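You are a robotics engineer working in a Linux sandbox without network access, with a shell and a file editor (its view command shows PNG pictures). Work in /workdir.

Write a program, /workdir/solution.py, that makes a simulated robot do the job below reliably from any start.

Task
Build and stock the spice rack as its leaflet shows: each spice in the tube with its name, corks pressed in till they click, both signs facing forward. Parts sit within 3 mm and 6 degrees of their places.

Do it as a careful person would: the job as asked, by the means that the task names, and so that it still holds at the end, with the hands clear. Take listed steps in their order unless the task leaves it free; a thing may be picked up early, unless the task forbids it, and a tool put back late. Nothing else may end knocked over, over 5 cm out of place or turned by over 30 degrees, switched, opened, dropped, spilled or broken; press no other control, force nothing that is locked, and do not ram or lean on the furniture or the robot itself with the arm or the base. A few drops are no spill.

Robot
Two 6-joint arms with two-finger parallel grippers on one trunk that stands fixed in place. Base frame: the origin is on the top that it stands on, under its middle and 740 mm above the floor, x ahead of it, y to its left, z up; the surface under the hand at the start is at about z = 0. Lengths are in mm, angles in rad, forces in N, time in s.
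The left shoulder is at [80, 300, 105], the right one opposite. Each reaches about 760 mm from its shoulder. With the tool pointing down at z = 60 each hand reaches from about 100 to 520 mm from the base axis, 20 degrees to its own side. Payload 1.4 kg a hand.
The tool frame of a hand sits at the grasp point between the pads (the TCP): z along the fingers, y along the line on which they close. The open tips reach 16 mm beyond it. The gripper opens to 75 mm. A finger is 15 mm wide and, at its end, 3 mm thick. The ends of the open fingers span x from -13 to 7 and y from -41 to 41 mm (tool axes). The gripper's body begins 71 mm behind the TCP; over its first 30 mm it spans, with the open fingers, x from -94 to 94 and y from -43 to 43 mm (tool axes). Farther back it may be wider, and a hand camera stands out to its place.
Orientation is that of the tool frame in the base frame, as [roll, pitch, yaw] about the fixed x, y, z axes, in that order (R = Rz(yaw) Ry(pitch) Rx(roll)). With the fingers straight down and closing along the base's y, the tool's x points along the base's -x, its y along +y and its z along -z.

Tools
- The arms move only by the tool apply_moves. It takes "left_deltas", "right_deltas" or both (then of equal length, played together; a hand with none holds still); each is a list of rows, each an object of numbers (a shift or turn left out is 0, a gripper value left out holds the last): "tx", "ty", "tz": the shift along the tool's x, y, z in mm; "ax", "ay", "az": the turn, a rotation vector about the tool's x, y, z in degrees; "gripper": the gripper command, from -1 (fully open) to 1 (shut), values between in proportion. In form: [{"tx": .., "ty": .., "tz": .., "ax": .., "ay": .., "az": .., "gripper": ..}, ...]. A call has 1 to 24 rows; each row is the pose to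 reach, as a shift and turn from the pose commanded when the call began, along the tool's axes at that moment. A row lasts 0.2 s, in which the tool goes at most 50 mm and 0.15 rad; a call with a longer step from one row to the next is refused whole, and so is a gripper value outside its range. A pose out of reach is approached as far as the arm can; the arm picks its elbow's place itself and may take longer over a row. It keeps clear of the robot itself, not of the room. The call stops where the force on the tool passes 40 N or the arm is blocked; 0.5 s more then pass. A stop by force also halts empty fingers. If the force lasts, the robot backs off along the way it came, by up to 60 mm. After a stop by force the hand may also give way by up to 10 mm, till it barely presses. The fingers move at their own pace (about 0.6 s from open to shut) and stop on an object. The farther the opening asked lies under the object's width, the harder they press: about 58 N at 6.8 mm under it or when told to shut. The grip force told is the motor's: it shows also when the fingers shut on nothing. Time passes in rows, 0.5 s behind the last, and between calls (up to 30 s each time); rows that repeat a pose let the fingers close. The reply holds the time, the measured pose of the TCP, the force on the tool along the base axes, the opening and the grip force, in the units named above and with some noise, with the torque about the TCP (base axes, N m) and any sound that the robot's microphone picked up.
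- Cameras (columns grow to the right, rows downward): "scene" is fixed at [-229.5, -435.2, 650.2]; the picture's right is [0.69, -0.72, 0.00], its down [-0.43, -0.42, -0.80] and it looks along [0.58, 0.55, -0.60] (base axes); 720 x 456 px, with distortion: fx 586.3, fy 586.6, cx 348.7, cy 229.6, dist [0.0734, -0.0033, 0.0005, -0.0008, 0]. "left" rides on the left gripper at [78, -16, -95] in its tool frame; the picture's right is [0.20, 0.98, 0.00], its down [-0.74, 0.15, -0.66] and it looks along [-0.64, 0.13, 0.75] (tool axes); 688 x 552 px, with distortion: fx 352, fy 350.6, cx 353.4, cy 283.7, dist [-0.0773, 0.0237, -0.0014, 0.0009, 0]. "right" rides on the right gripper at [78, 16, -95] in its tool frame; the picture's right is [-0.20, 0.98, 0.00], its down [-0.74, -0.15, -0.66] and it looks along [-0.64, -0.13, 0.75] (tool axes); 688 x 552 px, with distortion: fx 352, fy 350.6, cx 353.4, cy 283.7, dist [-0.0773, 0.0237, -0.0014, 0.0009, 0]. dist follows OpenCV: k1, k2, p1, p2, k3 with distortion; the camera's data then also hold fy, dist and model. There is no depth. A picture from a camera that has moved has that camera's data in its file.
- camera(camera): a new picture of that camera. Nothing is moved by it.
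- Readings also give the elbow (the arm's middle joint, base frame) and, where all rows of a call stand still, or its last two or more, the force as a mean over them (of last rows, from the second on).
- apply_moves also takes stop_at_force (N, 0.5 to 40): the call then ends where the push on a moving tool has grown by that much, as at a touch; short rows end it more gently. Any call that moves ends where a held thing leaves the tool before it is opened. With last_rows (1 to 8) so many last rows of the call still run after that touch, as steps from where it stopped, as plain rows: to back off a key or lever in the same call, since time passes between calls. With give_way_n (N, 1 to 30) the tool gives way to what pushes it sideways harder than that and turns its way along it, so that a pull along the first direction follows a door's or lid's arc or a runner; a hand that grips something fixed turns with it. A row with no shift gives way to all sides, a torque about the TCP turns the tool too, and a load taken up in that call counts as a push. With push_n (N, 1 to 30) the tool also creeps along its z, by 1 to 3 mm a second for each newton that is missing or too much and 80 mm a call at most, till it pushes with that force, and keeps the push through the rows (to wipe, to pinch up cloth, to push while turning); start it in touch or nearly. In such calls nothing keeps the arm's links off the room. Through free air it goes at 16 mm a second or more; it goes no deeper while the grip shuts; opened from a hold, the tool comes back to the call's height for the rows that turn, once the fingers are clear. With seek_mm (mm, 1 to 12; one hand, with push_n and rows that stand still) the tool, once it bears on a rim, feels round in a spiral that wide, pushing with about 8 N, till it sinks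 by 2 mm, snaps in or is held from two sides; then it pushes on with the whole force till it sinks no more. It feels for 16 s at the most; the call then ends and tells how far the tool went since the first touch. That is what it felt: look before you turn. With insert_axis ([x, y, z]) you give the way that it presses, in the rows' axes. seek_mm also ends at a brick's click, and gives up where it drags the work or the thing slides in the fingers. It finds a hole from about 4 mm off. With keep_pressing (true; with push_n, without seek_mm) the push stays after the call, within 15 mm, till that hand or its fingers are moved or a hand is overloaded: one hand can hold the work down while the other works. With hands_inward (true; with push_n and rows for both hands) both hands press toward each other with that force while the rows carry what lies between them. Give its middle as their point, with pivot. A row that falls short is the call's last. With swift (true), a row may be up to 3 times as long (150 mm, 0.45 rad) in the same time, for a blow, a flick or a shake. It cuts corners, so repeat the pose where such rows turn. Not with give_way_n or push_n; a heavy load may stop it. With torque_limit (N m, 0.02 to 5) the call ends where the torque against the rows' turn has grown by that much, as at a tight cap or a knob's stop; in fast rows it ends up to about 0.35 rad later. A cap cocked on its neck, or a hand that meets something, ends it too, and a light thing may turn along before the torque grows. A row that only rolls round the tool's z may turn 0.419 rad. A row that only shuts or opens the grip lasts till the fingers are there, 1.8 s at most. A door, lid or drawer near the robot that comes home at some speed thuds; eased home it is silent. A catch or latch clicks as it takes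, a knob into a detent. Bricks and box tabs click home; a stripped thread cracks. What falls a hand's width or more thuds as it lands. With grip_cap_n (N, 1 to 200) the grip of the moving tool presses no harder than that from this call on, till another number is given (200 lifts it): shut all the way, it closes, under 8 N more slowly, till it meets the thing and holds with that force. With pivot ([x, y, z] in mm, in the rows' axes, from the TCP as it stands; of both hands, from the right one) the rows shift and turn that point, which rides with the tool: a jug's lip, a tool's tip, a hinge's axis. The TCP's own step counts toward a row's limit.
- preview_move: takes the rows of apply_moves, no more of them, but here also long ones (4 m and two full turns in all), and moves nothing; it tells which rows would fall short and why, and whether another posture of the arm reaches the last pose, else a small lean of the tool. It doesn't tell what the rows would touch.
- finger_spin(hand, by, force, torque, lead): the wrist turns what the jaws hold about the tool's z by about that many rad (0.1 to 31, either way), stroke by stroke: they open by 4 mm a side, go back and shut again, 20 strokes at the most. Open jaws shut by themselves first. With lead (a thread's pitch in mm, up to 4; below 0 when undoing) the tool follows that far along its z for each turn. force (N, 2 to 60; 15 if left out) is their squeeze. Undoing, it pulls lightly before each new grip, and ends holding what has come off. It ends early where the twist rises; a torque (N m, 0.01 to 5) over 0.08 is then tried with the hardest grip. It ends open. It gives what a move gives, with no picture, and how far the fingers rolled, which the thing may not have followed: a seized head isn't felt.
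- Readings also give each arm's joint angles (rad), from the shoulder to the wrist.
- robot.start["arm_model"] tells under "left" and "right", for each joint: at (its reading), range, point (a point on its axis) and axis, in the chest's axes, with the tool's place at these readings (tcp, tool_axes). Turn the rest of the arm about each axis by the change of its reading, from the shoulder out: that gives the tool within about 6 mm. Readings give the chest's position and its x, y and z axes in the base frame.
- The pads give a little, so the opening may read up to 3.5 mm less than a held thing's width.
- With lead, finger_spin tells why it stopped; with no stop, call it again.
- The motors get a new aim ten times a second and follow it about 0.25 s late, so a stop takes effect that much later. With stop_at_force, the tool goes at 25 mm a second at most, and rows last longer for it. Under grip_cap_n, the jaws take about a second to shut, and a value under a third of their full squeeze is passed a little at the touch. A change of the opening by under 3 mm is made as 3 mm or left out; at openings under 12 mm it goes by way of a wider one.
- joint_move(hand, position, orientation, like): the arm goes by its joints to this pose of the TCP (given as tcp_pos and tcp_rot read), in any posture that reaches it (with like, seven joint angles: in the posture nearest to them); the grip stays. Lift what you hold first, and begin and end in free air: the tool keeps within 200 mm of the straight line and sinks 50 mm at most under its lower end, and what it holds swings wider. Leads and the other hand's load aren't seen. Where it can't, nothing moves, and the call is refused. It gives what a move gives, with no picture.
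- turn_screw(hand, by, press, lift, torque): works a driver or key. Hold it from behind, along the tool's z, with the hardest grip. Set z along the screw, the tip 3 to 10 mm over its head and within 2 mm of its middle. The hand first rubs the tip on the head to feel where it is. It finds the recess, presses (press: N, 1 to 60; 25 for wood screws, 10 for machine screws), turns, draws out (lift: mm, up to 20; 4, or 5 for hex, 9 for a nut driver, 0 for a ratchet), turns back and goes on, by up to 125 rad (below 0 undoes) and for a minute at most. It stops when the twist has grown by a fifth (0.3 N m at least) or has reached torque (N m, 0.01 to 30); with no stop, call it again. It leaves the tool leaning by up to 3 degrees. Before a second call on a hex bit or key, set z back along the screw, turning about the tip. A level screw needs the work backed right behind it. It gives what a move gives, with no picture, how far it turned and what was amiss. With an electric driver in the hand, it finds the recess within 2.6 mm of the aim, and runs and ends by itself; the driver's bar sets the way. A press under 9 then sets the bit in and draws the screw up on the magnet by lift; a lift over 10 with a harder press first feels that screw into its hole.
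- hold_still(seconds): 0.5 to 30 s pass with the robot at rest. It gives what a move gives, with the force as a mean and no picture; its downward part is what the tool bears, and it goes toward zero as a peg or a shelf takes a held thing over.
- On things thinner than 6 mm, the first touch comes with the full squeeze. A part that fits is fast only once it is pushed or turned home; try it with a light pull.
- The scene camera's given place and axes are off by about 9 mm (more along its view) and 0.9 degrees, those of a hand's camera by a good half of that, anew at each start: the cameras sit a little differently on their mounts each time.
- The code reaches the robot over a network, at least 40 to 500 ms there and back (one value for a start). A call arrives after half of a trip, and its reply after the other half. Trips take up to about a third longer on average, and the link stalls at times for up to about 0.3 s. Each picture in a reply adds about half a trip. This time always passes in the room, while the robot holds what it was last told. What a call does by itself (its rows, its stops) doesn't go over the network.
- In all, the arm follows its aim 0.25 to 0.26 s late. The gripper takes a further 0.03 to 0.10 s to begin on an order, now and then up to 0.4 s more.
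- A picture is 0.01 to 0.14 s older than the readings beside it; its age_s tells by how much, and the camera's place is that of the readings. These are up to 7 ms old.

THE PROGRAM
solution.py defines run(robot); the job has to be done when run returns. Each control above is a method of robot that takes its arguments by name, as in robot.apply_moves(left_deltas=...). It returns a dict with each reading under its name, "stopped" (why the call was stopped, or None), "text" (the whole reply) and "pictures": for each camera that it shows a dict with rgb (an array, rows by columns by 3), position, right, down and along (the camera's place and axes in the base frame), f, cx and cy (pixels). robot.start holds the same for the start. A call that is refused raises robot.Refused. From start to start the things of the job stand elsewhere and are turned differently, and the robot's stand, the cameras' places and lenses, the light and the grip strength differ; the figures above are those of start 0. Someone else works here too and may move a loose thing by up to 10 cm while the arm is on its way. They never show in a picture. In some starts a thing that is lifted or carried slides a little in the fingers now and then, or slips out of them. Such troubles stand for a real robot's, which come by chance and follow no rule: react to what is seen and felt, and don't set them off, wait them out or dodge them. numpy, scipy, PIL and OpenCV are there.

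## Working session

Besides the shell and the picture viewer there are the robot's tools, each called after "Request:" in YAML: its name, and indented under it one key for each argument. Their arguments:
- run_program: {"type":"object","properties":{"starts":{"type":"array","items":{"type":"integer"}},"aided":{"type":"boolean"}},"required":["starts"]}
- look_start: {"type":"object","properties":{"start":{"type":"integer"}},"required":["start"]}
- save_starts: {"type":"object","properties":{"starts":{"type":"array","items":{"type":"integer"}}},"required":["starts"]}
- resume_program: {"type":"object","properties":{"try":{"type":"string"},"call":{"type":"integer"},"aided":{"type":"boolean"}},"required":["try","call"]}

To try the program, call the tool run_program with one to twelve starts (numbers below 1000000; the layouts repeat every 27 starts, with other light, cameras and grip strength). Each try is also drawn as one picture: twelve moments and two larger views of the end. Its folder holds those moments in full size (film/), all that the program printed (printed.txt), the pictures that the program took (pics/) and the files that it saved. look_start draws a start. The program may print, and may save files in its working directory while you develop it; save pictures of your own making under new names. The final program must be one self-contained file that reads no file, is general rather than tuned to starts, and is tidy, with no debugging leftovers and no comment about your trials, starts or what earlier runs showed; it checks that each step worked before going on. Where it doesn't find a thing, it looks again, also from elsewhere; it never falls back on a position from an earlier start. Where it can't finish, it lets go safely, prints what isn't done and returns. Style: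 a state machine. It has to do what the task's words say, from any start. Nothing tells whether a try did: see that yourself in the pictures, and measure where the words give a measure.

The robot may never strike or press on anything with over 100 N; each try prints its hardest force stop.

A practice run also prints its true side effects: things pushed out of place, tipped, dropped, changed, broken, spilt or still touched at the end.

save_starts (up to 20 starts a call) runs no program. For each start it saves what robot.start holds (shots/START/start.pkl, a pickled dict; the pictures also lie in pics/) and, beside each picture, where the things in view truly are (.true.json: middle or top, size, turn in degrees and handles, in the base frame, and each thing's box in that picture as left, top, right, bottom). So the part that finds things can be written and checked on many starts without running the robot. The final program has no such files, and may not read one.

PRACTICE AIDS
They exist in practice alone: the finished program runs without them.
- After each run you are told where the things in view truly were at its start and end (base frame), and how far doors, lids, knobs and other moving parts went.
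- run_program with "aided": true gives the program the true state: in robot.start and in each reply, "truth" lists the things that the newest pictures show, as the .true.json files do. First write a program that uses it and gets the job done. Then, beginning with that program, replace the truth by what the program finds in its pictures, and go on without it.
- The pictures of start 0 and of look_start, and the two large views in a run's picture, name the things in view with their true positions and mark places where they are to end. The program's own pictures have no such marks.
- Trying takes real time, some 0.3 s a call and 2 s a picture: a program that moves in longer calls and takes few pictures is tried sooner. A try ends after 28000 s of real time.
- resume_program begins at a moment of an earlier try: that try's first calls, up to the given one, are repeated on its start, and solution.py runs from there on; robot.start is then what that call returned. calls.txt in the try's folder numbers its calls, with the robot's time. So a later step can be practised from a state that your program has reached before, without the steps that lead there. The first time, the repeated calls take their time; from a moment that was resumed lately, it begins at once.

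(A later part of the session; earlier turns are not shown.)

```bash
cd /workdir && cat lib/10_geometry.py lib/20_hand.py lib/30_shapes.py
```

```text
"""Builds and stocks the spice rack, following the steps of its leaflet.

The arms first calibrate themselves from their own pictures. The parts are then found by colour and
by fitting their edges, and a state machine takes each of them through planning, picking, carrying,
fitting and checking. Lengths are in mm and angles in rad; a pose is a 4 x 4 matrix.
"""

import functools
import itertools
import math
from dataclasses import dataclass, field
from enum import Enum, auto

import cv2
import numpy as np
from scipy import ndimage
from scipy.spatial import ConvexHull, cKDTree
from scipy.spatial.transform import Rotation

# ---------------------------------------------------------------------------------------------
# Geometry
# ---------------------------------------------------------------------------------------------

DEG = math.pi / 180
X, Y, Z = np.eye(3)


def rot_x(a):
    c, s = math.cos(a), math.sin(a)
    return np.array([[1, 0, 0], [0, c, -s], [0, s, c]])


def rot_y(a):
    c, s = math.cos(a), math.sin(a)
    return np.array([[c, 0, s], [0, 1, 0], [-s, 0, c]])


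def rot_z(a):
    c, s = math.cos(a), math.sin(a)
    return np.array([[c, -s, 0], [s, c, 0], [0, 0, 1]])


def turn(vector):
    return cv2.Rodrigues(np.array(vector, float))[0]


def turn_vector(R):
    return Rotation.from_matrix(R).as_rotvec()


def pose(R=None, p=None):
    T = np.eye(4)
    if R is not None:
        T[:3, :3] = R
    if p is not None:
        T[:3, 3] = p
    return T


def inv(T):
    return pose(T[:3, :3].T, -T[:3, :3].T @ T[:3, 3])


def apply(T, points):
    return np.asarray(points) @ T[:3, :3].T + T[:3, 3]


def shifted(T, by):
    return pose(T[:3, :3], T[:3, 3] + by)


def twist(v):
    """The pose of six numbers: a shift and a rotation vector."""
    return pose(turn(v[3:6]), v[:3])


def untwist(T):
    return np.r_[T[:3, 3], turn_vector(T[:3, :3])]


def slid(T, v):
    """A pose moved in its own x and y, and turned about its z."""
    return T @ pose(rot_z(v[2]), (v[0], v[1], 0))


def between(A, B, share):
    R = A[:3, :3] @ turn(share * turn_vector(A[:3, :3].T @ B[:3, :3]))
    return pose(R, A[:3, 3] + share * (B[:3, 3] - A[:3, 3]))


def norm(v):
    return np.linalg.norm(v, axis=-1)


def unit(v):
    v = np.asarray(v, float)
    return v / np.maximum(norm(v), 1e-9)[..., None]


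def angle_between(u, v):
    return math.acos(np.clip(unit(u) @ unit(v), -1, 1))


def cross_matrix(v):
    return np.cross(np.eye(3), v[..., None, :])


def grid(*axes):
    return np.stack(np.meshgrid(*axes, indexing="ij"), -1).reshape(-1, len(axes)).astype(float)


# ---------------------------------------------------------------------------------------------
# Kinematics
# ---------------------------------------------------------------------------------------------

SIDE = {"left": 1.0, "right": -1.0}
JOINT_LOW = np.array([-2.58, -1.535, 0.035, -1.535, -1.535, -2.059])
JOINT_HIGH = np.array([2.58, 2.059, 3.054, 1.535, 1.535, 2.059])
JOINT_AXIS = (2, 1, 1, 1, 0, 2)
UPPER_ARM = 264.0
FOREARM = np.array([-60.0, 0.0, 245.0])
WRIST = 74.0
TOOL = np.array([44.0, 0.0, 166.3])
LINK_MASSES = ((1, 1.47, (0, 0, 132)), (2, 0.98, (-55, 0, 121)), (3, 0.47, (0, 0, 55)),
               (4, 0.40, (20, 0, 5)), (5, 0.75, (5, 0, 85)))
FLEX = np.array([0, 0.035, 0.06, 0.2, 0.7, 0]) * DEG


def shoulder(hand):
    return np.array([60.0, 300.0 * SIDE[hand], 105.0])


def links(hand, q):
    """The frames of the six links, and last that of the tool."""
    steps = (pose(rot_z(q[0]), shoulder(hand)), pose(rot_y(q[1]), 20 * X), pose(rot_y(q[2]), UPPER_ARM * Z),
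             pose(rot_y(q[3]), FOREARM), pose(rot_x(q[4]), WRIST * Z), pose(rot_z(q[5])), pose(None, TOOL))
    return list(itertools.accumulate(steps, np.matmul))


def inverse(hand, T):
    """The elbow-up joint angles for a tool pose, or None if it is too far off."""
    w = T[:3, 3] - T[:3, :3] @ TOOL - shoulder(hand)
    swing = math.atan2(w[1], w[0])
    M = rot_z(-swing) @ T[:3, :3]
    pitch = math.atan2(M[0, 2], M[2, 2]) % (2 * math.pi)
    out = math.hypot(w[0], w[1]) - 20 - WRIST * math.sin(pitch)
    up = w[2] - WRIST * math.cos(pitch)
    fore = math.hypot(FOREARM[0], FOREARM[2])
    c = (out * out + up * up - UPPER_ARM ** 2 - fore ** 2) / (2 * UPPER_ARM * fore)
    if abs(c) > 1:
        return None
    bend = math.acos(c)
    lift = math.atan2(out, up) - math.atan2(fore * math.sin(bend), UPPER_ARM + fore * c)
    elbow = bend + math.atan2(-FOREARM[0], FOREARM[2])
    return np.array([swing, lift, elbow, pitch - lift - elbow, -math.asin(max(-1.0, min(1.0, M[1, 2]))),
                     math.atan2(M[1, 0], M[1, 1])])


def joint_room(q):
    return float(min((q - JOINT_LOW).min(), (JOINT_HIGH - q).min()))


def sag(hand, q):
    """How far each joint bends under the weight of the arm."""
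    frames = links(hand, q)
    torque = np.zeros(6)
    for link, mass, centre in LINK_MASSES:
        p = apply(frames[link], centre)
        for j in range(link + 1):
            lever, axis = p - frames[j][:3, 3], frames[j][:3, JOINT_AXIS[j]]
            torque[j] += 9.81e-3 * mass * (lever[0] * axis[1] - lever[1] * axis[0])
    return FLEX * torque


def polar_pose(hand, swing, out, height, tilt, roll=0, side=0):
    """A tool pose around an arm's own axis; the angles are in degrees."""
    R = rot_z(swing * DEG) @ rot_y(math.pi - tilt * DEG) @ rot_x(side * DEG) @ rot_z(roll * DEG)
    return pose(R, shoulder(hand) * [1, 1, 0] + rot_z(swing * DEG) @ [out, 0, height])


class Calibration:
    """What turns an arm's readings into the true poses of its tool and its camera."""

    def __init__(self, hand, told_mount):
        self.hand = hand
        self.told_mount = told_mount
        self.mount = told_mount
        self.offsets = np.zeros(6)
        self.shift = np.zeros(3)

    def set_errors(self, offsets, miss_at_home):
        """The readings are nearly right about the tool's place in the middle of the arm's range."""
        home = polar_pose(self.hand, 0, 340, 120, 0)
        self.offsets, self.shift = offsets, np.zeros(3)
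        self.shift = home[:3, 3] + miss_at_home - self.tool(inverse(self.hand, home))[:3, 3]

    def tool(self, q):
        return shifted(links(self.hand, q + self.offsets + sag(self.hand, q))[-1], self.shift)

    def camera(self, q):
        return self.tool(q) @ self.mount

    def angles(self, T):
        """The joint readings at which the tool truly has this pose, or None."""
        q = inverse(self.hand, shifted(T, -self.shift))
        return None if q is None else q - self.offsets - sag(self.hand, q - self.offsets)


# ---------------------------------------------------------------------------------------------
# The shape of a hand, in tool axes
# ---------------------------------------------------------------------------------------------

OPEN = 75.0


def prism(near, far, step=9.0):
    """Points all over a piece that runs between two rectangles, each given as (z, x0, x1, y0, y1)."""
    near, far = np.array(near, float), np.array(far, float)
    rings = []
    for z, x0, x1, y0, y1 in np.linspace(near, far, math.ceil(abs(far[0] - near[0]) / step) + 1):
        p = grid(*(np.linspace(a, b, math.ceil((b - a) / step) + 1) for a, b in ((x0, x1), (y0, y1))), [z])
        rings.append(p[np.isin(p[:, 0], (x0, x1)) | np.isin(p[:, 1], (y0, y1)) | (z == near[0])])
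    return np.vstack(rings)


FINGER_PIECES = (prism((16, -8, 5.5, 0, 3), (-12, -31, 5.5, 0, 7.7), 7),
                 prism((-12, -31, 5.5, 0, 7.7), (-38, -55, 5.5, 0, 18.6), 13),
                 prism((-38, -55, 5.5, 0, 18.6), (-72, -94, 5.5, 0, 30), 18))
PALM_PIECES = (prism((-68, -94, 6, -48, 48), (-104, -94, 6, -48, 48), 18),
               prism((-104, -75, -13, -31, 31), (-170, -75, -13, -31, 31), 22))
CAMERA_PIECES = (prism((-78, 62, 100, -38, 8), (-125, 62, 112, -38, 8), 18),
                 prism((-105, 0, 62, -25, 5), (-130, 0, 62, -25, 5), 22))
FINGER_LINES = {"tip": ((5.06, 3.0, 14.8), (5.27, 6.9, -7.9)), "flank": ((5.32, 9.0, -15.3), (5.39, 22.5, -47.7)),
                "back": ((-13.2, -0.2, 7.5), (-50.5, 2.3, -33.4)), "end": ((3.9, 0.9, 16.0), (4.3, 2.1, 16.0))}


def finger_points(points, gap, side):
    return (np.asarray(points) + [0, gap / 2, 0]) * [1, side, 1]


def fingers(gap):
    return [finger_points(piece, gap, side) for piece in FINGER_PIECES for side in (-1, 1)]


@functools.cache
def hand_cloud(hand, gap):
    return np.vstack(fingers(gap) + list(PALM_PIECES) + [piece * [1, SIDE[hand], 1] for piece in CAMERA_PIECES])


def finger_outline(hand, gap):
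    """Samples of those edges of the fingers that their own camera sees against the background."""
    samples = []
    for side in (-1, 1):
        for name, (a, b) in FINGER_LINES.items():
            if name == "back" and gap < (60 if side * SIDE[hand] < 0 else 30):
                continue
            samples.append(line(finger_points(a, gap, side), finger_points(b, gap, side), 2.0))
    return np.vstack(samples)


# ---------------------------------------------------------------------------------------------
# Shapes. An edge sample is a row of a point and a direction.
# ---------------------------------------------------------------------------------------------


def line(a, b, step=4.0):
    a, b = np.array(a, float), np.array(b, float)
    n = max(1, round(norm(b - a) / step))
    return np.c_[a + ((np.arange(n) + 0.5) / n)[:, None] * (b - a), np.tile(unit(b - a), (n, 1))]


def circle(x, y, z, radius, step=3.0):
    a = np.linspace(0, 2 * math.pi, round(2 * math.pi * radius / step), endpoint=False)
    return np.c_[x + radius * np.cos(a), y + radius * np.sin(a), 0 * a + z, -np.sin(a), np.cos(a), 0 * a]


def rectangle(x, y, z, length, width, corner=0.0, step=4.0):
    p = np.array([[1, 1, 0], [-1, 1, 0], [-1, -1, 0], [1, -1, 0]]) * [length / 2, width / 2, 0] + [x, y, z]
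    sides = zip(p, np.roll(p, -1, 0))
    return np.vstack([line(a + corner * unit(b - a), b - corner * unit(b - a), step) for a, b in sides])


def posts(length, width, z0, z1, step=4.0):
    return np.vstack([line((x, y, z0), (x, y, z1), step) for x, y in grid([-1, 1], [-1, 1]) * [length / 2, width / 2]])


@dataclass
class Solid:
    """A box, or an upright cylinder, in the frame of its part."""
    centre: np.ndarray
    half: np.ndarray
    round: bool

    def blocks(self, eye, points, margin):
        """Which of the points it hides from the eye."""
        o, d, half = eye - self.centre, points - eye + 1e-9, self.half + margin
        a, b = (-half - o) / d, (half - o) / d
        enter, leave = np.minimum(a, b).max(-1), np.maximum(a, b).min(-1)
        if self.round:
            dd, od = (d[..., :2] ** 2).sum(-1), d[..., :2] @ o[:2]
            root = np.sqrt(np.maximum(od * od - dd * (o[:2] @ o[:2] - half[0] ** 2), 0))
            enter, leave = np.maximum(enter, (-od - root) / dd), np.minimum(leave, (-od + root) / dd)
        return (enter < leave) & (enter < 1) & (leave > 0)

    def distance(self, points):
        d = np.abs(points - self.centre) - self.half
        if self.round:
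            d = np.stack([norm((points - self.centre)[..., :2]) - self.half[0], d[..., 2]], -1)
        return norm(np.maximum(d, 0)) + np.minimum(d.max(-1), 0)

    def surface(self, step=12.0):
        """Points all over its surface."""
        axes = [np.linspace(-1, 1, math.ceil(2 * h / step) + 1) for h in self.half]
        p = grid(*axes)
        p = p[np.abs(p).max(1) == 1]
        if self.round:
            p[:, :2] = unit(p[:, :2]) * np.abs(p[:, :2]).max(1, keepdims=True)
        return self.centre + p * self.half


def box(length, width, z0, z1, x=0.0, y=0.0):
    return Solid(np.array([x, y, (z0 + z1) / 2]), np.array([length, width, z1 - z0]) / 2, False)


def cylinder(diameter, z0, z1):
    return Solid(np.array([0, 0, (z0 + z1) / 2]), np.array([diameter, diameter, z1 - z0]) / 2, True)


class Shape:
    """The form of a part, whose origin is in the middle of its underside."""

    def __init__(self, solids, edges):
        self.solids = solids
        self.edges = np.vstack([np.zeros((0, 6)), *edges])
        self.cloud = np.vstack([s.surface() for s in solids])
        self.height = self.cloud[:, 2].max()
        self.middle = (self.cloud.min(0) + self.cloud.max(0)) / 2
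        self.radius = norm(self.cloud - self.middle).max()
        self.round = solids[0].round

    def blocks(self, eye, points, margin):
        return np.any([s.blocks(eye, points, margin) for s in self.solids], 0)

    def distance(self, points):
        return np.min([s.distance(points) for s in self.solids], 0)

    def outline(self, eye):
        """The edge samples that can be seen from the eye."""
        rows = [self.edges]
        for s in self.solids if self.round else ():
            turn_away = math.acos(min(1.0, s.half[0] / max(norm(eye[:2]), 1e-6)))
            for a in math.atan2(eye[1], eye[0]) + np.array([-turn_away, turn_away]):
                p = s.centre + s.half[0] * np.array([math.cos(a), math.sin(a), 0])
                rows.append(line(p - s.half[2] * Z, p + s.half[2] * Z, 3.0))
        rows = np.vstack(rows)
        return rows[~self.blocks(eye, rows[:, :3], -0.25)]


MORTISE_X = 90.0
SOCKET_X = (-52.0, 0.0, 52.0)
SLOT_Y = 35.0

BASE = Shape([box(216, 92, 0, 22)],
             [rectangle(0, 0, 22, 216, 92, 6, 6), rectangle(0, 0, 0, 216, 92, 6, 10)]
             + [rectangle(x, 0, 22, 13, 31, 1, 3) for x in (-MORTISE_X, MORTISE_X)]
             + [circle(x, 0, 22, 14.5) for x in SOCKET_X]
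             + [line((-half, y + side, 22), (half, y + side, 22), 6)
                for half, y in ((49, SLOT_Y), (29, -SLOT_Y)) for side in (-1.8, 1.8)])
RAIL = Shape([box(216, 48, 0, 12)],
             [rectangle(0, 0, 12, 216, 48, 6, 6), rectangle(0, 0, 0, 216, 48, 6, 10)]
             + [rectangle(x, 0, 12, 13, 31, 1, 3) for x in (-MORTISE_X, MORTISE_X)]
             + [circle(x, 0, 12, 15) for x in SOCKET_X])
UPRIGHT = Shape([box(12, 46, 11, 59), box(11.6, 30, 0, 70)],
                [posts(12, 46, 12, 58, 3), posts(12, 30, 60, 69, 3), posts(12, 30, 2, 10, 3), rectangle(0, 0, 70, 11, 29, 1, 2.5),
                 rectangle(0, 0, 1, 11, 29, 1, 2.5), rectangle(0, 0, 11, 12, 46, 0, 3)]
                + [line((-6, y, 59), (6, y, 59), 2.5) for y in (-23, 23)]
                + [line((x, 16 * s, 59), (x, 23 * s, 59), 2.5) for x in (-6, 6) for s in (-1, 1)])
TUBE = Shape([cylinder(28, 0, 105)], [circle(0, 0, z, 14) for z in (0, 30, 50, 105)])
CORK = Shape([cylinder(30, 10, 24.5), cylinder(24, 0, 10)], [circle(0, 0, 24.5, 14.6, 2), circle(0, 0, 10, 15, 2), circle(0, 0, 0, 11.5, 2)])
BARK = Shape([cylinder(12, 0, 80)], [circle(0, 0, z, 6, 2) for z in (0, 80)])
STALK = Shape([cylinder(12, 0, 84)], [circle(0, 0, z, 6, 2) for z in (0, 84)])
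HEADER = Shape([box(100, 3, 0, 170)], [posts(100, 3, 0, 170, 6)] + [rectangle(0, 0, z, 100, 3) for z in (0, 170)])
PRICE = Shape([box(60, 3, 0, 36)], [posts(60, 3, 0, 36, 2.5)] + [rectangle(0, 0, z, 60, 3, 0, 3) for z in (0, 36)])
CARD_STAND = Shape([box(120, 180, 0, 18), box(106, 16, 18, 40, y=69)],
                   [rectangle(0, 0, 18, 120, 180, 9, 5), rectangle(0, 0, 0, 120, 180, 9, 8)])
FILLING_STAND = Shape([box(112, 250, 0, 18)],
                      [rectangle(0, 0, 18, 112, 250, 9, 6), rectangle(0, 0, 0, 112, 250, 9, 10)]
                      + [circle(-30, y, 18, 14.5) for y in (-90, 0, 90)])
```

```bash
cd /workdir && cat lib/40_vision.py lib/50_calibrate.py
```

```text
# ---------------------------------------------------------------------------------------------
# Pictures and edge fitting
# ---------------------------------------------------------------------------------------------

ORIENTATIONS = 8


def told_pose(data):
    u, _, v = np.linalg.svd(np.c_[data["right"], data["down"], data["along"]])
    return pose(u @ v, data["position"])


def sample(image, uv):
    uv = np.asarray(uv, np.float32)
    flat = uv.reshape(-1, 2)
    padded = np.resize(flat, (len(flat) // 512 + 1, 512, 2))
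    out = cv2.remap(image, padded, None, cv2.INTER_LINEAR, borderMode=cv2.BORDER_REPLICATE)
    return out.reshape((-1,) + image.shape[2:])[:len(flat)].reshape(uv.shape[:-1] + image.shape[2:])


class Picture:
    """A picture from a hand camera, with the joint angles and the opening that it was taken at."""

    def __init__(self, data, calibration, gap):
        self.rgb = np.ascontiguousarray(data["rgb"], np.uint8)
        self.focal = np.array([data["f"], data.get("fy", data["f"])], float)
        self.centre = np.array([data["cx"], data["cy"]], float)
        self.dist = np.array(data.get("dist", np.zeros(5)), float)
        self.calibration = calibration
        self.hand = calibration.hand
        self.gap = gap
        self.q = inverse(self.hand, told_pose(data) @ inv(calibration.told_mount))
        self.T = calibration.camera(self.q)
        self.smooth = cv2.GaussianBlur(self.rgb.astype(np.float32), (0, 0), 0.8)
        self.clear = None
        self.strength = {}

    def pixels(self, c):
        """The pixels of points given in the camera's frame."""
        n = np.clip(c[..., :2] / np.maximum(c[..., 2:], 1.0), -3, 3)
        x, y = n[..., 0], n[..., 1]
        k1, k2, p1, p2, k3 = self.dist
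        r2 = x * x + y * y
        gain = 1 + r2 * (k1 + r2 * (k2 + r2 * k3))
        bent = np.stack([x * gain + 2 * p1 * x * y + p2 * (r2 + 2 * x * x),
                         y * gain + 2 * p2 * x * y + p1 * (r2 + 2 * y * y)], -1)
        return np.where(c[..., 2:] > 1.0, bent * self.focal + self.centre, -1e3)

    def project(self, points):
        return self.pixels((points - self.T[:3, 3]) @ self.T[:3, :3])

    def rays(self, uv):
        K = np.array([[self.focal[0], 0, self.centre[0]], [0, self.focal[1], self.centre[1]], [0, 0, 1]])
        return cv2.undistortPoints(np.asarray(uv, float)[:, None], K, self.dist)[:, 0]

    def index(self, uv):
        h, w = self.rgb.shape[:2]
        return np.clip(uv[..., 1] + 0.5, 0, h - 1).astype(int), np.clip(uv[..., 0] + 0.5, 0, w - 1).astype(int)

    def clear_mask(self):
        """Where the picture isn't covered by the hand that took it."""
        if self.clear is None:
            covered = np.zeros(self.rgb.shape[:2], np.uint8)
            for piece in fingers(self.gap) + list(PALM_PIECES):
                uv = self.pixels(apply(inv(self.calibration.mount), piece))
                cv2.fillConvexPoly(covered, cv2.convexHull(np.rint(uv[uv[:, 0] != -1e3]).astype(np.int32)), 1)
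            covered[[0, -1]] = covered[:, [0, -1]] = 1
            self.clear = cv2.dilate(covered, np.ones((9, 9), np.uint8)) == 0
        return self.clear

    def shows(self, uv):
        return self.clear_mask()[self.index(uv)]

    def edge_strength(self, slack):
        """For each orientation, how clear an edge runs within so many pixels, from 0 to 255."""
        if slack not in self.strength:
            gx, gy = (cv2.Sobel(self.smooth, -1, *d, scale=1 / 8) for d in ((1, 0), (0, 1)))
            xx, xy, yy = (gx * gx).sum(2), (gx * gy).sum(2), (gy * gy).sum(2)
            level = 0.03 * (self.smooth.mean(2) + 30)
            angles = np.arange(ORIENTATIONS) * math.pi / ORIENTATIONS
            across = [np.sqrt(np.abs(float(s * s) * xx - float(2 * s * c) * xy + float(c * c) * yy))
                      for s, c in zip(np.sin(angles), np.cos(angles))]
            disc = cv2.getStructuringElement(cv2.MORPH_ELLIPSE, (2 * slack + 1, 2 * slack + 1))
            maps = []
            for k in range(ORIENTATIONS):
                e = (np.maximum(across[k] - 1.5 * across[k - ORIENTATIONS // 2], 0) / level) ** 2
                maps.append(cv2.GaussianBlur(cv2.dilate((255 * e / (1 + e)).astype(np.uint8), disc), (0, 0), 0.3 + slack / 2))
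            self.strength[slack] = np.stack(maps)
        return self.strength[slack]

    def edge_score(self, c, along, slack):
        """How clear the edges are at samples that are given in the camera's frame."""
        uv = self.pixels(c)
        d = along[..., :2] * c[..., 2:] - c[..., :2] * along[..., 2:]
        k = np.rint(np.arctan2(d[..., 1], d[..., 0]) * ORIENTATIONS / math.pi).astype(int) % ORIENTATIONS
        return self.edge_strength(slack)[(k, *self.index(uv))] / 255.0, uv

    def nearest_edges(self, uv, normal, reach):
        """For each pixel: the offset along its normal of the best edge near it, and that edge's weight."""
        d = np.arange(-reach - 1.5, reach + 1.6, 0.5)
        sideways = np.array([-1.5, 0, 1.5])[:, None, None, None] * (normal[:, ::-1] * [1, -1])[:, None]
        profile = sample(self.smooth, uv[:, None] + d[:, None] * normal[:, None] + sideways).mean(0)
        slope = norm(profile[:, 4:] - profile[:, :-4]) / (0.04 * (profile[:, 2:-2].mean(2) + 30))
        left, mid, right = slope[:, :-2], slope[:, 1:-1], slope[:, 2:]
        d = d[3:-3]
        merit = np.where((mid >= left) & (mid > right), mid / (mid + 4), 0) * np.exp(-(d / reach) ** 2)
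        best = np.arange(len(uv)), merit.argmax(1)
        bend = np.minimum(left[best] - 2 * mid[best] + right[best], -1e-6)
        offset = d[best[1]] + np.clip(0.25 * (left[best] - right[best]) / bend, -0.25, 0.25)
        return offset, np.where(merit[best] > 0, mid[best] ** 2 / (mid[best] ** 2 + 1), 0)


@dataclass
class Fit:
    x: np.ndarray
    support: float
    count: int
    information: np.ndarray


def edge_terms(picture, edges, to_camera, x, reach):
    """The misses of edge samples in pixels, their weights and their slopes with respect to x."""
    T = to_camera(x)
    uv = picture.pixels(apply(T, edges[:, :3]))
    tangent = unit(picture.pixels(apply(T, edges[:, :3] + 0.1 * edges[:, 3:6])) - uv)
    normal = tangent[:, ::-1] * [1, -1]
    slopes = [((picture.pixels(apply(to_camera(x + 1e-4 * e), edges[:, :3])) - uv) * normal).sum(1) / 1e-4
              for e in np.eye(len(x))]
    return *picture.nearest_edges(uv, normal, reach), np.array(slopes).T


def fit_edges(views, x, reaches=(4, 3, 2, 2), mean=0.0):
    """Fits x, in units of its prior's spread, to views given as (picture, edges, x -> pose in the camera)."""
    views = [view for view in views if len(view[1])]
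    if not views:
        return Fit(x, 0.0, 0, np.eye(len(x)))
    for reach in reaches:
        miss, weight, J = map(np.concatenate, zip(*(edge_terms(*view, x, reach) for view in views)))
        step = np.zeros(len(x))
        for _ in range(6):
            w = 0.5 * weight / (1 + ((miss - J @ step) / (0.35 * reach)) ** 2) ** 2
            H = (J.T * w) @ J + np.eye(len(x))
            step = np.linalg.solve(H, J.T @ (w * miss) - (x - mean))
        x = x + step
    return Fit(x, float(np.mean(weight * np.exp(-((miss - J @ step) / 1.2) ** 2))), len(miss), H)


def search_edges(views, size, slacks, tries=600):
    """A random search for the x of fit_edges, which narrows round by round."""
    rng = np.random.default_rng(size)
    views = [view for view in views if len(view[1])]
    mean, cov, best = np.zeros(size), 1.5 * np.eye(size), np.zeros(size)
    for slack in slacks:
        xs = np.vstack([best, rng.multivariate_normal(mean, cov, tries)])
        score = -0.3 * (xs ** 2).sum(1)
        for picture, edges, to_camera in views:
            few = edges[::len(edges) // 120 + 1]
            Ts = np.array([to_camera(x) for x in xs])
            R = Ts[:, :3, :3].transpose(0, 2, 1)
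            score += picture.edge_score(few[:, :3] @ R + Ts[:, None, :3, 3], few[:, 3:6] @ R, slack)[0].sum(1)
        elite = xs[np.argsort(-score)[:tries // 25]]
        best, mean, cov = elite[0], elite.mean(0), 1.5 * np.cov(elite.T) + 0.03 * cov
    return best


def in_sight(picture, points, others):
    """Which points the picture shows, with neither the hand nor one of the other things in the way."""
    eye = picture.T[:3, 3]
    seen = picture.shows(picture.project(points))
    for other in others:
        if seen.any():
            into = inv(other.T)
            seen &= ~other.shape.blocks(apply(into, eye), apply(into, points), 0.3)
    return seen


def visible_edges(picture, shape, T, others):
    edges = shape.outline(apply(inv(T), picture.T[:3, 3]))
    return edges[in_sight(picture, apply(T, edges[:, :3]), others)]


def locate(pictures, shape, T, spread, others, slacks=(), frame=None):
    """Refines a pose, whose six spreads apply in its own frame or in the given one. Returns it with its fit."""
    frame = T if frame is None else frame
    rest = inv(frame) @ T

    def at(x):
        return frame @ twist(x * spread) @ rest

    def views(x):
        return [(p, visible_edges(p, shape, at(x), others), lambda x, into=inv(p.T): into @ at(x)) for p in pictures]

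    x = search_edges(views(np.zeros(6)), 6, slacks, 300) if slacks else np.zeros(6)
    fit = fit_edges(views(fit_edges(views(x), x, (5, 3)).x), x, (4, 3, 2, 2))
    return at(fit.x), fit


# ---------------------------------------------------------------------------------------------
# Self-calibration
# ---------------------------------------------------------------------------------------------

MOUNT_SPREAD = np.array([4, 4, 6, 0.5 * DEG, 0.5 * DEG, 0.5 * DEG])
ARM_SPREAD = np.r_[np.array([1, 1, 1, 3, 3, 3]) * DEG, 2.5, 2.5, 2.5, 0.4, 0.3, 0.6, np.full(3, 0.3 * DEG)]
PICTURE_SPREAD = np.array([0.35, 0.35, 0.35, 0.1 * DEG, 0.1 * DEG, 0.1 * DEG])


def fit_mount(calibration, pictures):
    """Finds where a camera sits on its hand, from the outline of the fingers. Returns the fit's support."""
    def to_camera(x):
        return inv(calibration.told_mount @ twist(x * MOUNT_SPREAD))

    views = [(p, finger_outline(p.hand, p.gap), to_camera) for p in pictures]
    fit = fit_edges(views, search_edges(views, 6, (14, 14, 8, 8, 4, 4)), (8, 6, 4, 3, 2, 2))
    calibration.mount = inv(to_camera(fit.x))
    return fit.support


def feature_tracks(pictures):
    """Features seen in three or more pictures, as rows of picture number, track number and ray."""
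    sift = cv2.SIFT_create(1400, contrastThreshold=0.02, enable_precise_upscale=True)
    features = []
    for p in pictures:
        mask = cv2.erode(p.clear_mask().astype(np.uint8), np.ones((9, 9), np.uint8))
        keys, looks = sift.detectAndCompute(cv2.cvtColor(p.rgb, cv2.COLOR_RGB2GRAY), mask)
        if len(keys) < 20:
            features.append(None)
        else:
            features.append((p.rays([k.pt for k in keys]), np.sqrt(looks / looks.sum(1, keepdims=True))))
    track_of = {}
    for (i, a), (j, b) in itertools.combinations([f for f in enumerate(features) if f[1] is not None], 2):
        likeness = a[1] @ b[1].T
        first = likeness.argmax(1)
        top = np.sqrt(np.maximum(2 + 2 * np.partition(-likeness, 1, axis=1)[:, :2], 0))
        m = np.flatnonzero((top[:, 0] < 0.75 * top[:, 1]) & (likeness.argmax(0)[first] == np.arange(len(first))))
        m = m[rays_meet(pictures[i].T, a[0][m], pictures[j].T, b[0][first[m]])]
        if len(m) < 12:
            continue
        _, good = cv2.findEssentialMat(a[0][m], b[0][first[m]], np.eye(3), cv2.RANSAC, 0.999, 0.003, 300)
        if good is None or good.sum() < 10:
            continue
        for k in m[good[:, 0] > 0]:
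            one, other = track_of.setdefault((i, k), {i: k}), track_of.setdefault((j, first[k]), {j: first[k]})
            if not one.keys() & other.keys():
                one.update(other)
                track_of.update({key: one for key in other.items()})
    tracks = [t for t in {id(t): t for t in track_of.values()}.values() if len(t) >= 3]
    return np.array([(i, n, *features[i][0][k]) for n, t in enumerate(tracks) for i, k in t.items()]).reshape(-1, 4)


def world_rays(R, rays):
    return unit((R @ np.c_[rays, np.ones(len(rays))][:, :, None])[:, :, 0])


def rays_meet(A, a, B, b):
    """Which pairs of rays could meet, given how roughly the uncalibrated cameras are known."""
    u, v, base = world_rays(A[:3, :3], a), world_rays(B[:3, :3], b), unit(B[:3, 3] - A[:3, 3])
    return (np.abs(np.cross(u, v) @ base) < 0.25) & ((u - v) @ base > -0.2)


class Bundle:
    """Fits the arms' joint offsets, the cameras' poses and the features' places together."""

    def __init__(self, pictures):
        self.pictures = pictures
        self.calibrations = list({p.hand: p.calibration for p in pictures}.values())
        self.mounts = [c.mount for c in self.calibrations]
        self.x = np.zeros(15 * len(self.calibrations) + 6 * len(pictures))
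        rows = feature_tracks(pictures)
        self.seen_in, self.track, self.ray = rows[:, 0].astype(int), rows[:, 1].astype(int), rows[:, 2:]
        self.points = None
        self.miss = np.zeros(0)
        self.on_table = np.zeros(self.track.max() + 1, bool)

    def camera(self, n, x):
        p = self.pictures[n]
        k = self.calibrations.index(p.calibration)
        arm, own = np.split(x[self.columns(n)] * np.r_[ARM_SPREAD, PICTURE_SPREAD], [15])
        p.calibration.set_errors(arm[:6], arm[6:9])
        p.calibration.mount = twist(arm[9:]) @ self.mounts[k]
        return p.calibration.camera(p.q) @ twist(own)

    def columns(self, n):
        k = self.calibrations.index(self.pictures[n].calibration)
        return np.r_[15 * k + np.arange(15), 15 * len(self.calibrations) + 6 * n + np.arange(6)]

    def linearise(self):
        """Brings the pictures' poses up to date, and returns their slopes with respect to x."""
        G = np.zeros((len(self.pictures), 6, len(self.x)))
        for n, p in enumerate(self.pictures):
            moved = [self.camera(n, self.x + 1e-3 * (np.arange(len(self.x)) == k)) for k in self.columns(n)]
            p.T = self.camera(n, self.x)
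            G[n][:, self.columns(n)] = np.array([untwist(inv(p.T) @ T) for T in moved]).T / 1e-3
        return G.reshape(-1, len(self.x))

    def triangulate(self, Ts, weight):
        d = world_rays(Ts[:, :3, :3], self.ray)
        M = (np.eye(3) - d[:, :, None] * d[:, None, :]) * weight[:, None, None]
        A, b = np.zeros((self.track.max() + 1, 3, 3)), np.zeros((self.track.max() + 1, 3, 1))
        np.add.at(A, self.track, M)
        np.add.at(b, self.track, M @ Ts[:, :3, 3:])
        return np.linalg.solve(A + 1e-9 * np.eye(3), b)[:, :, 0]

    def feature_terms(self, tolerance, afresh):
        """The features' normal equations in the cameras' poses, and how to move the features after a step."""
        Ts = np.array([p.T for p in self.pictures])[self.seen_in]
        if afresh:
            self.points = self.triangulate(Ts, np.ones(len(Ts)))
        c = ((self.points[self.track] - Ts[:, :3, 3])[:, None] @ Ts[:, :3, :3])[:, 0]
        depth, focal = np.maximum(c[:, 2:], 20), self.pictures[0].focal[0]
        r = (c[:, :2] / depth - self.ray) * focal
        self.miss = norm(r) + 1e3 * (c[:, 2] < 60)
        w = (1 / (tolerance ** 2 + self.miss ** 2) * (c[:, 2] > 60))[:, None, None]
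        P = np.concatenate([np.tile(np.eye(2), (len(c), 1, 1)), -(c[:, :2] / depth)[:, :, None]], 2) * (focal / depth)[:, None]
        Jp, Jc = P @ Ts[:, :3, :3].transpose(0, 2, 1), np.concatenate([-P, P @ cross_matrix(c)], 2)
        wp, wc = (Jp * w).transpose(0, 2, 1), (Jc * w).transpose(0, 2, 1)
        n, m = len(self.pictures), len(self.points)
        V, U, W = np.zeros((m, 3, 3)), np.zeros((n, 6, 6)), np.zeros((m, n, 6, 3))
        gp, gc = np.zeros((m, 3, 1)), np.zeros((n, 6, 1))
        np.add.at(V, self.track, wp @ Jp)
        np.add.at(gp, self.track, wp @ r[:, :, None])
        np.add.at(U, self.seen_in, wc @ Jc)
        np.add.at(gc, self.seen_in, wc @ r[:, :, None])
        V[:, 2, 2] += self.on_table * 4.0
        gp[:, 2, 0] += self.on_table * 4.0 * self.points[:, 2]
        W[self.track, self.seen_in] = wc @ Jp
        W, self.point_cov = W.reshape(m, 6 * n, 3), np.linalg.inv(V + 1e-6 * np.eye(3))
        WV = W @ self.point_cov
        H = -np.tensordot(WV, W, ((0, 2), (0, 2)))
        H.reshape(n, 6, n, 6)[np.arange(n), :, np.arange(n)] += U
        return H, gc.ravel() - (WV @ gp).sum(0)[:, 0], lambda step: -(self.point_cov @ gp)[:, :, 0] - step @ WV

    def level_terms(self, part, reach):
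        """The normal equations from the edges of a part that lies on the table, and how to move it after a step."""
        size = 6 * len(self.pictures)
        H, g = np.diag(np.r_[np.zeros(size), 0.01, 0.01, 100]), np.zeros(size + 3)
        for n, p in enumerate(self.pictures):
            edges = visible_edges(p, part.shape, part.T, ())
            if len(edges) < 60:
                continue
            miss, weight, J = edge_terms(p, edges, lambda x: inv(p.T @ twist(x[:6])) @ slid(part.T, x[6:]), np.zeros(9), reach)
            w = 0.7 * weight / (1 + (miss / (0.35 * reach)) ** 2) ** 2
            at = np.r_[6 * n + np.arange(6), size + np.arange(3)]
            H[np.ix_(at, at)] += (J.T * w) @ J
            g[at] -= J.T @ (w * miss)
        K = np.linalg.solve(H[size:, size:], np.c_[H[size:, :size], g[size:]])
        return H[:size, :size] - H[:size, size:] @ K[:, :-1], g[:size] - H[:size, size:] @ K[:, -1], K

    def solve(self, tolerances, flat_parts=()):
        for tolerance in tolerances:
            G = self.linearise()
            H, g, point_step = self.feature_terms(tolerance, tolerance > 4)
            levels = [self.level_terms(part, min(8, 3 * tolerance)) for part in flat_parts]
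            H, g = H + sum(terms[0] for terms in levels), g + sum(terms[1] for terms in levels)
            step = -np.linalg.solve(G.T @ H @ G + np.eye(len(self.x)), G.T @ g + self.x)
            self.x += step
            self.points += point_step(G @ step)
            for part, (_, _, K) in zip(flat_parts, levels):
                part.T = slid(part.T, -K @ np.r_[G @ step, 1])
        self.linearise()
        for p in self.pictures:
            p.clear = None

    def sure(self):
        """Which features have a well-known place."""
        return (np.bincount(self.track, self.miss < 1.0) >= 3) & (np.trace(self.point_cov, axis1=1, axis2=2) < 25)

    def mark_table(self):
        """Marks the features that lie on the table top, so that it sets the level from then on."""
        low = np.flatnonzero(self.sure() & (np.abs(self.points[:, 2]) < 15) & (norm(self.points[:, :2]) < 900))
        plane = best_plane(self.points[low], Z, 3 * DEG, 1.0)
        if plane is not None:
            self.on_table[low[np.abs(self.points[low] @ plane[:3] - plane[3]) < 1.5]] = True


def best_plane(points, normal, spread, tolerance):
    """The plane with about that normal that most of the points lie on, as its normal and its offset."""
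    if len(points) < 20:
        return None
    a, b, c = points[np.random.default_rng(0).integers(len(points), size=(3, 1500))]
    n = unit(np.cross(b - a, c - a))
    n *= np.sign(n @ normal)[:, None]
    near = (np.abs(points @ n.T - (a * n).sum(1)) < tolerance) & (n @ normal > math.cos(spread))
    on = points[near[:, near.sum(0).argmax()]]
    if len(on) < 20:
        return None
    n = np.linalg.svd(on - on.mean(0), full_matrices=False)[2][2]
    return np.r_[n, on.mean(0) @ n] * np.sign(n @ normal)
```

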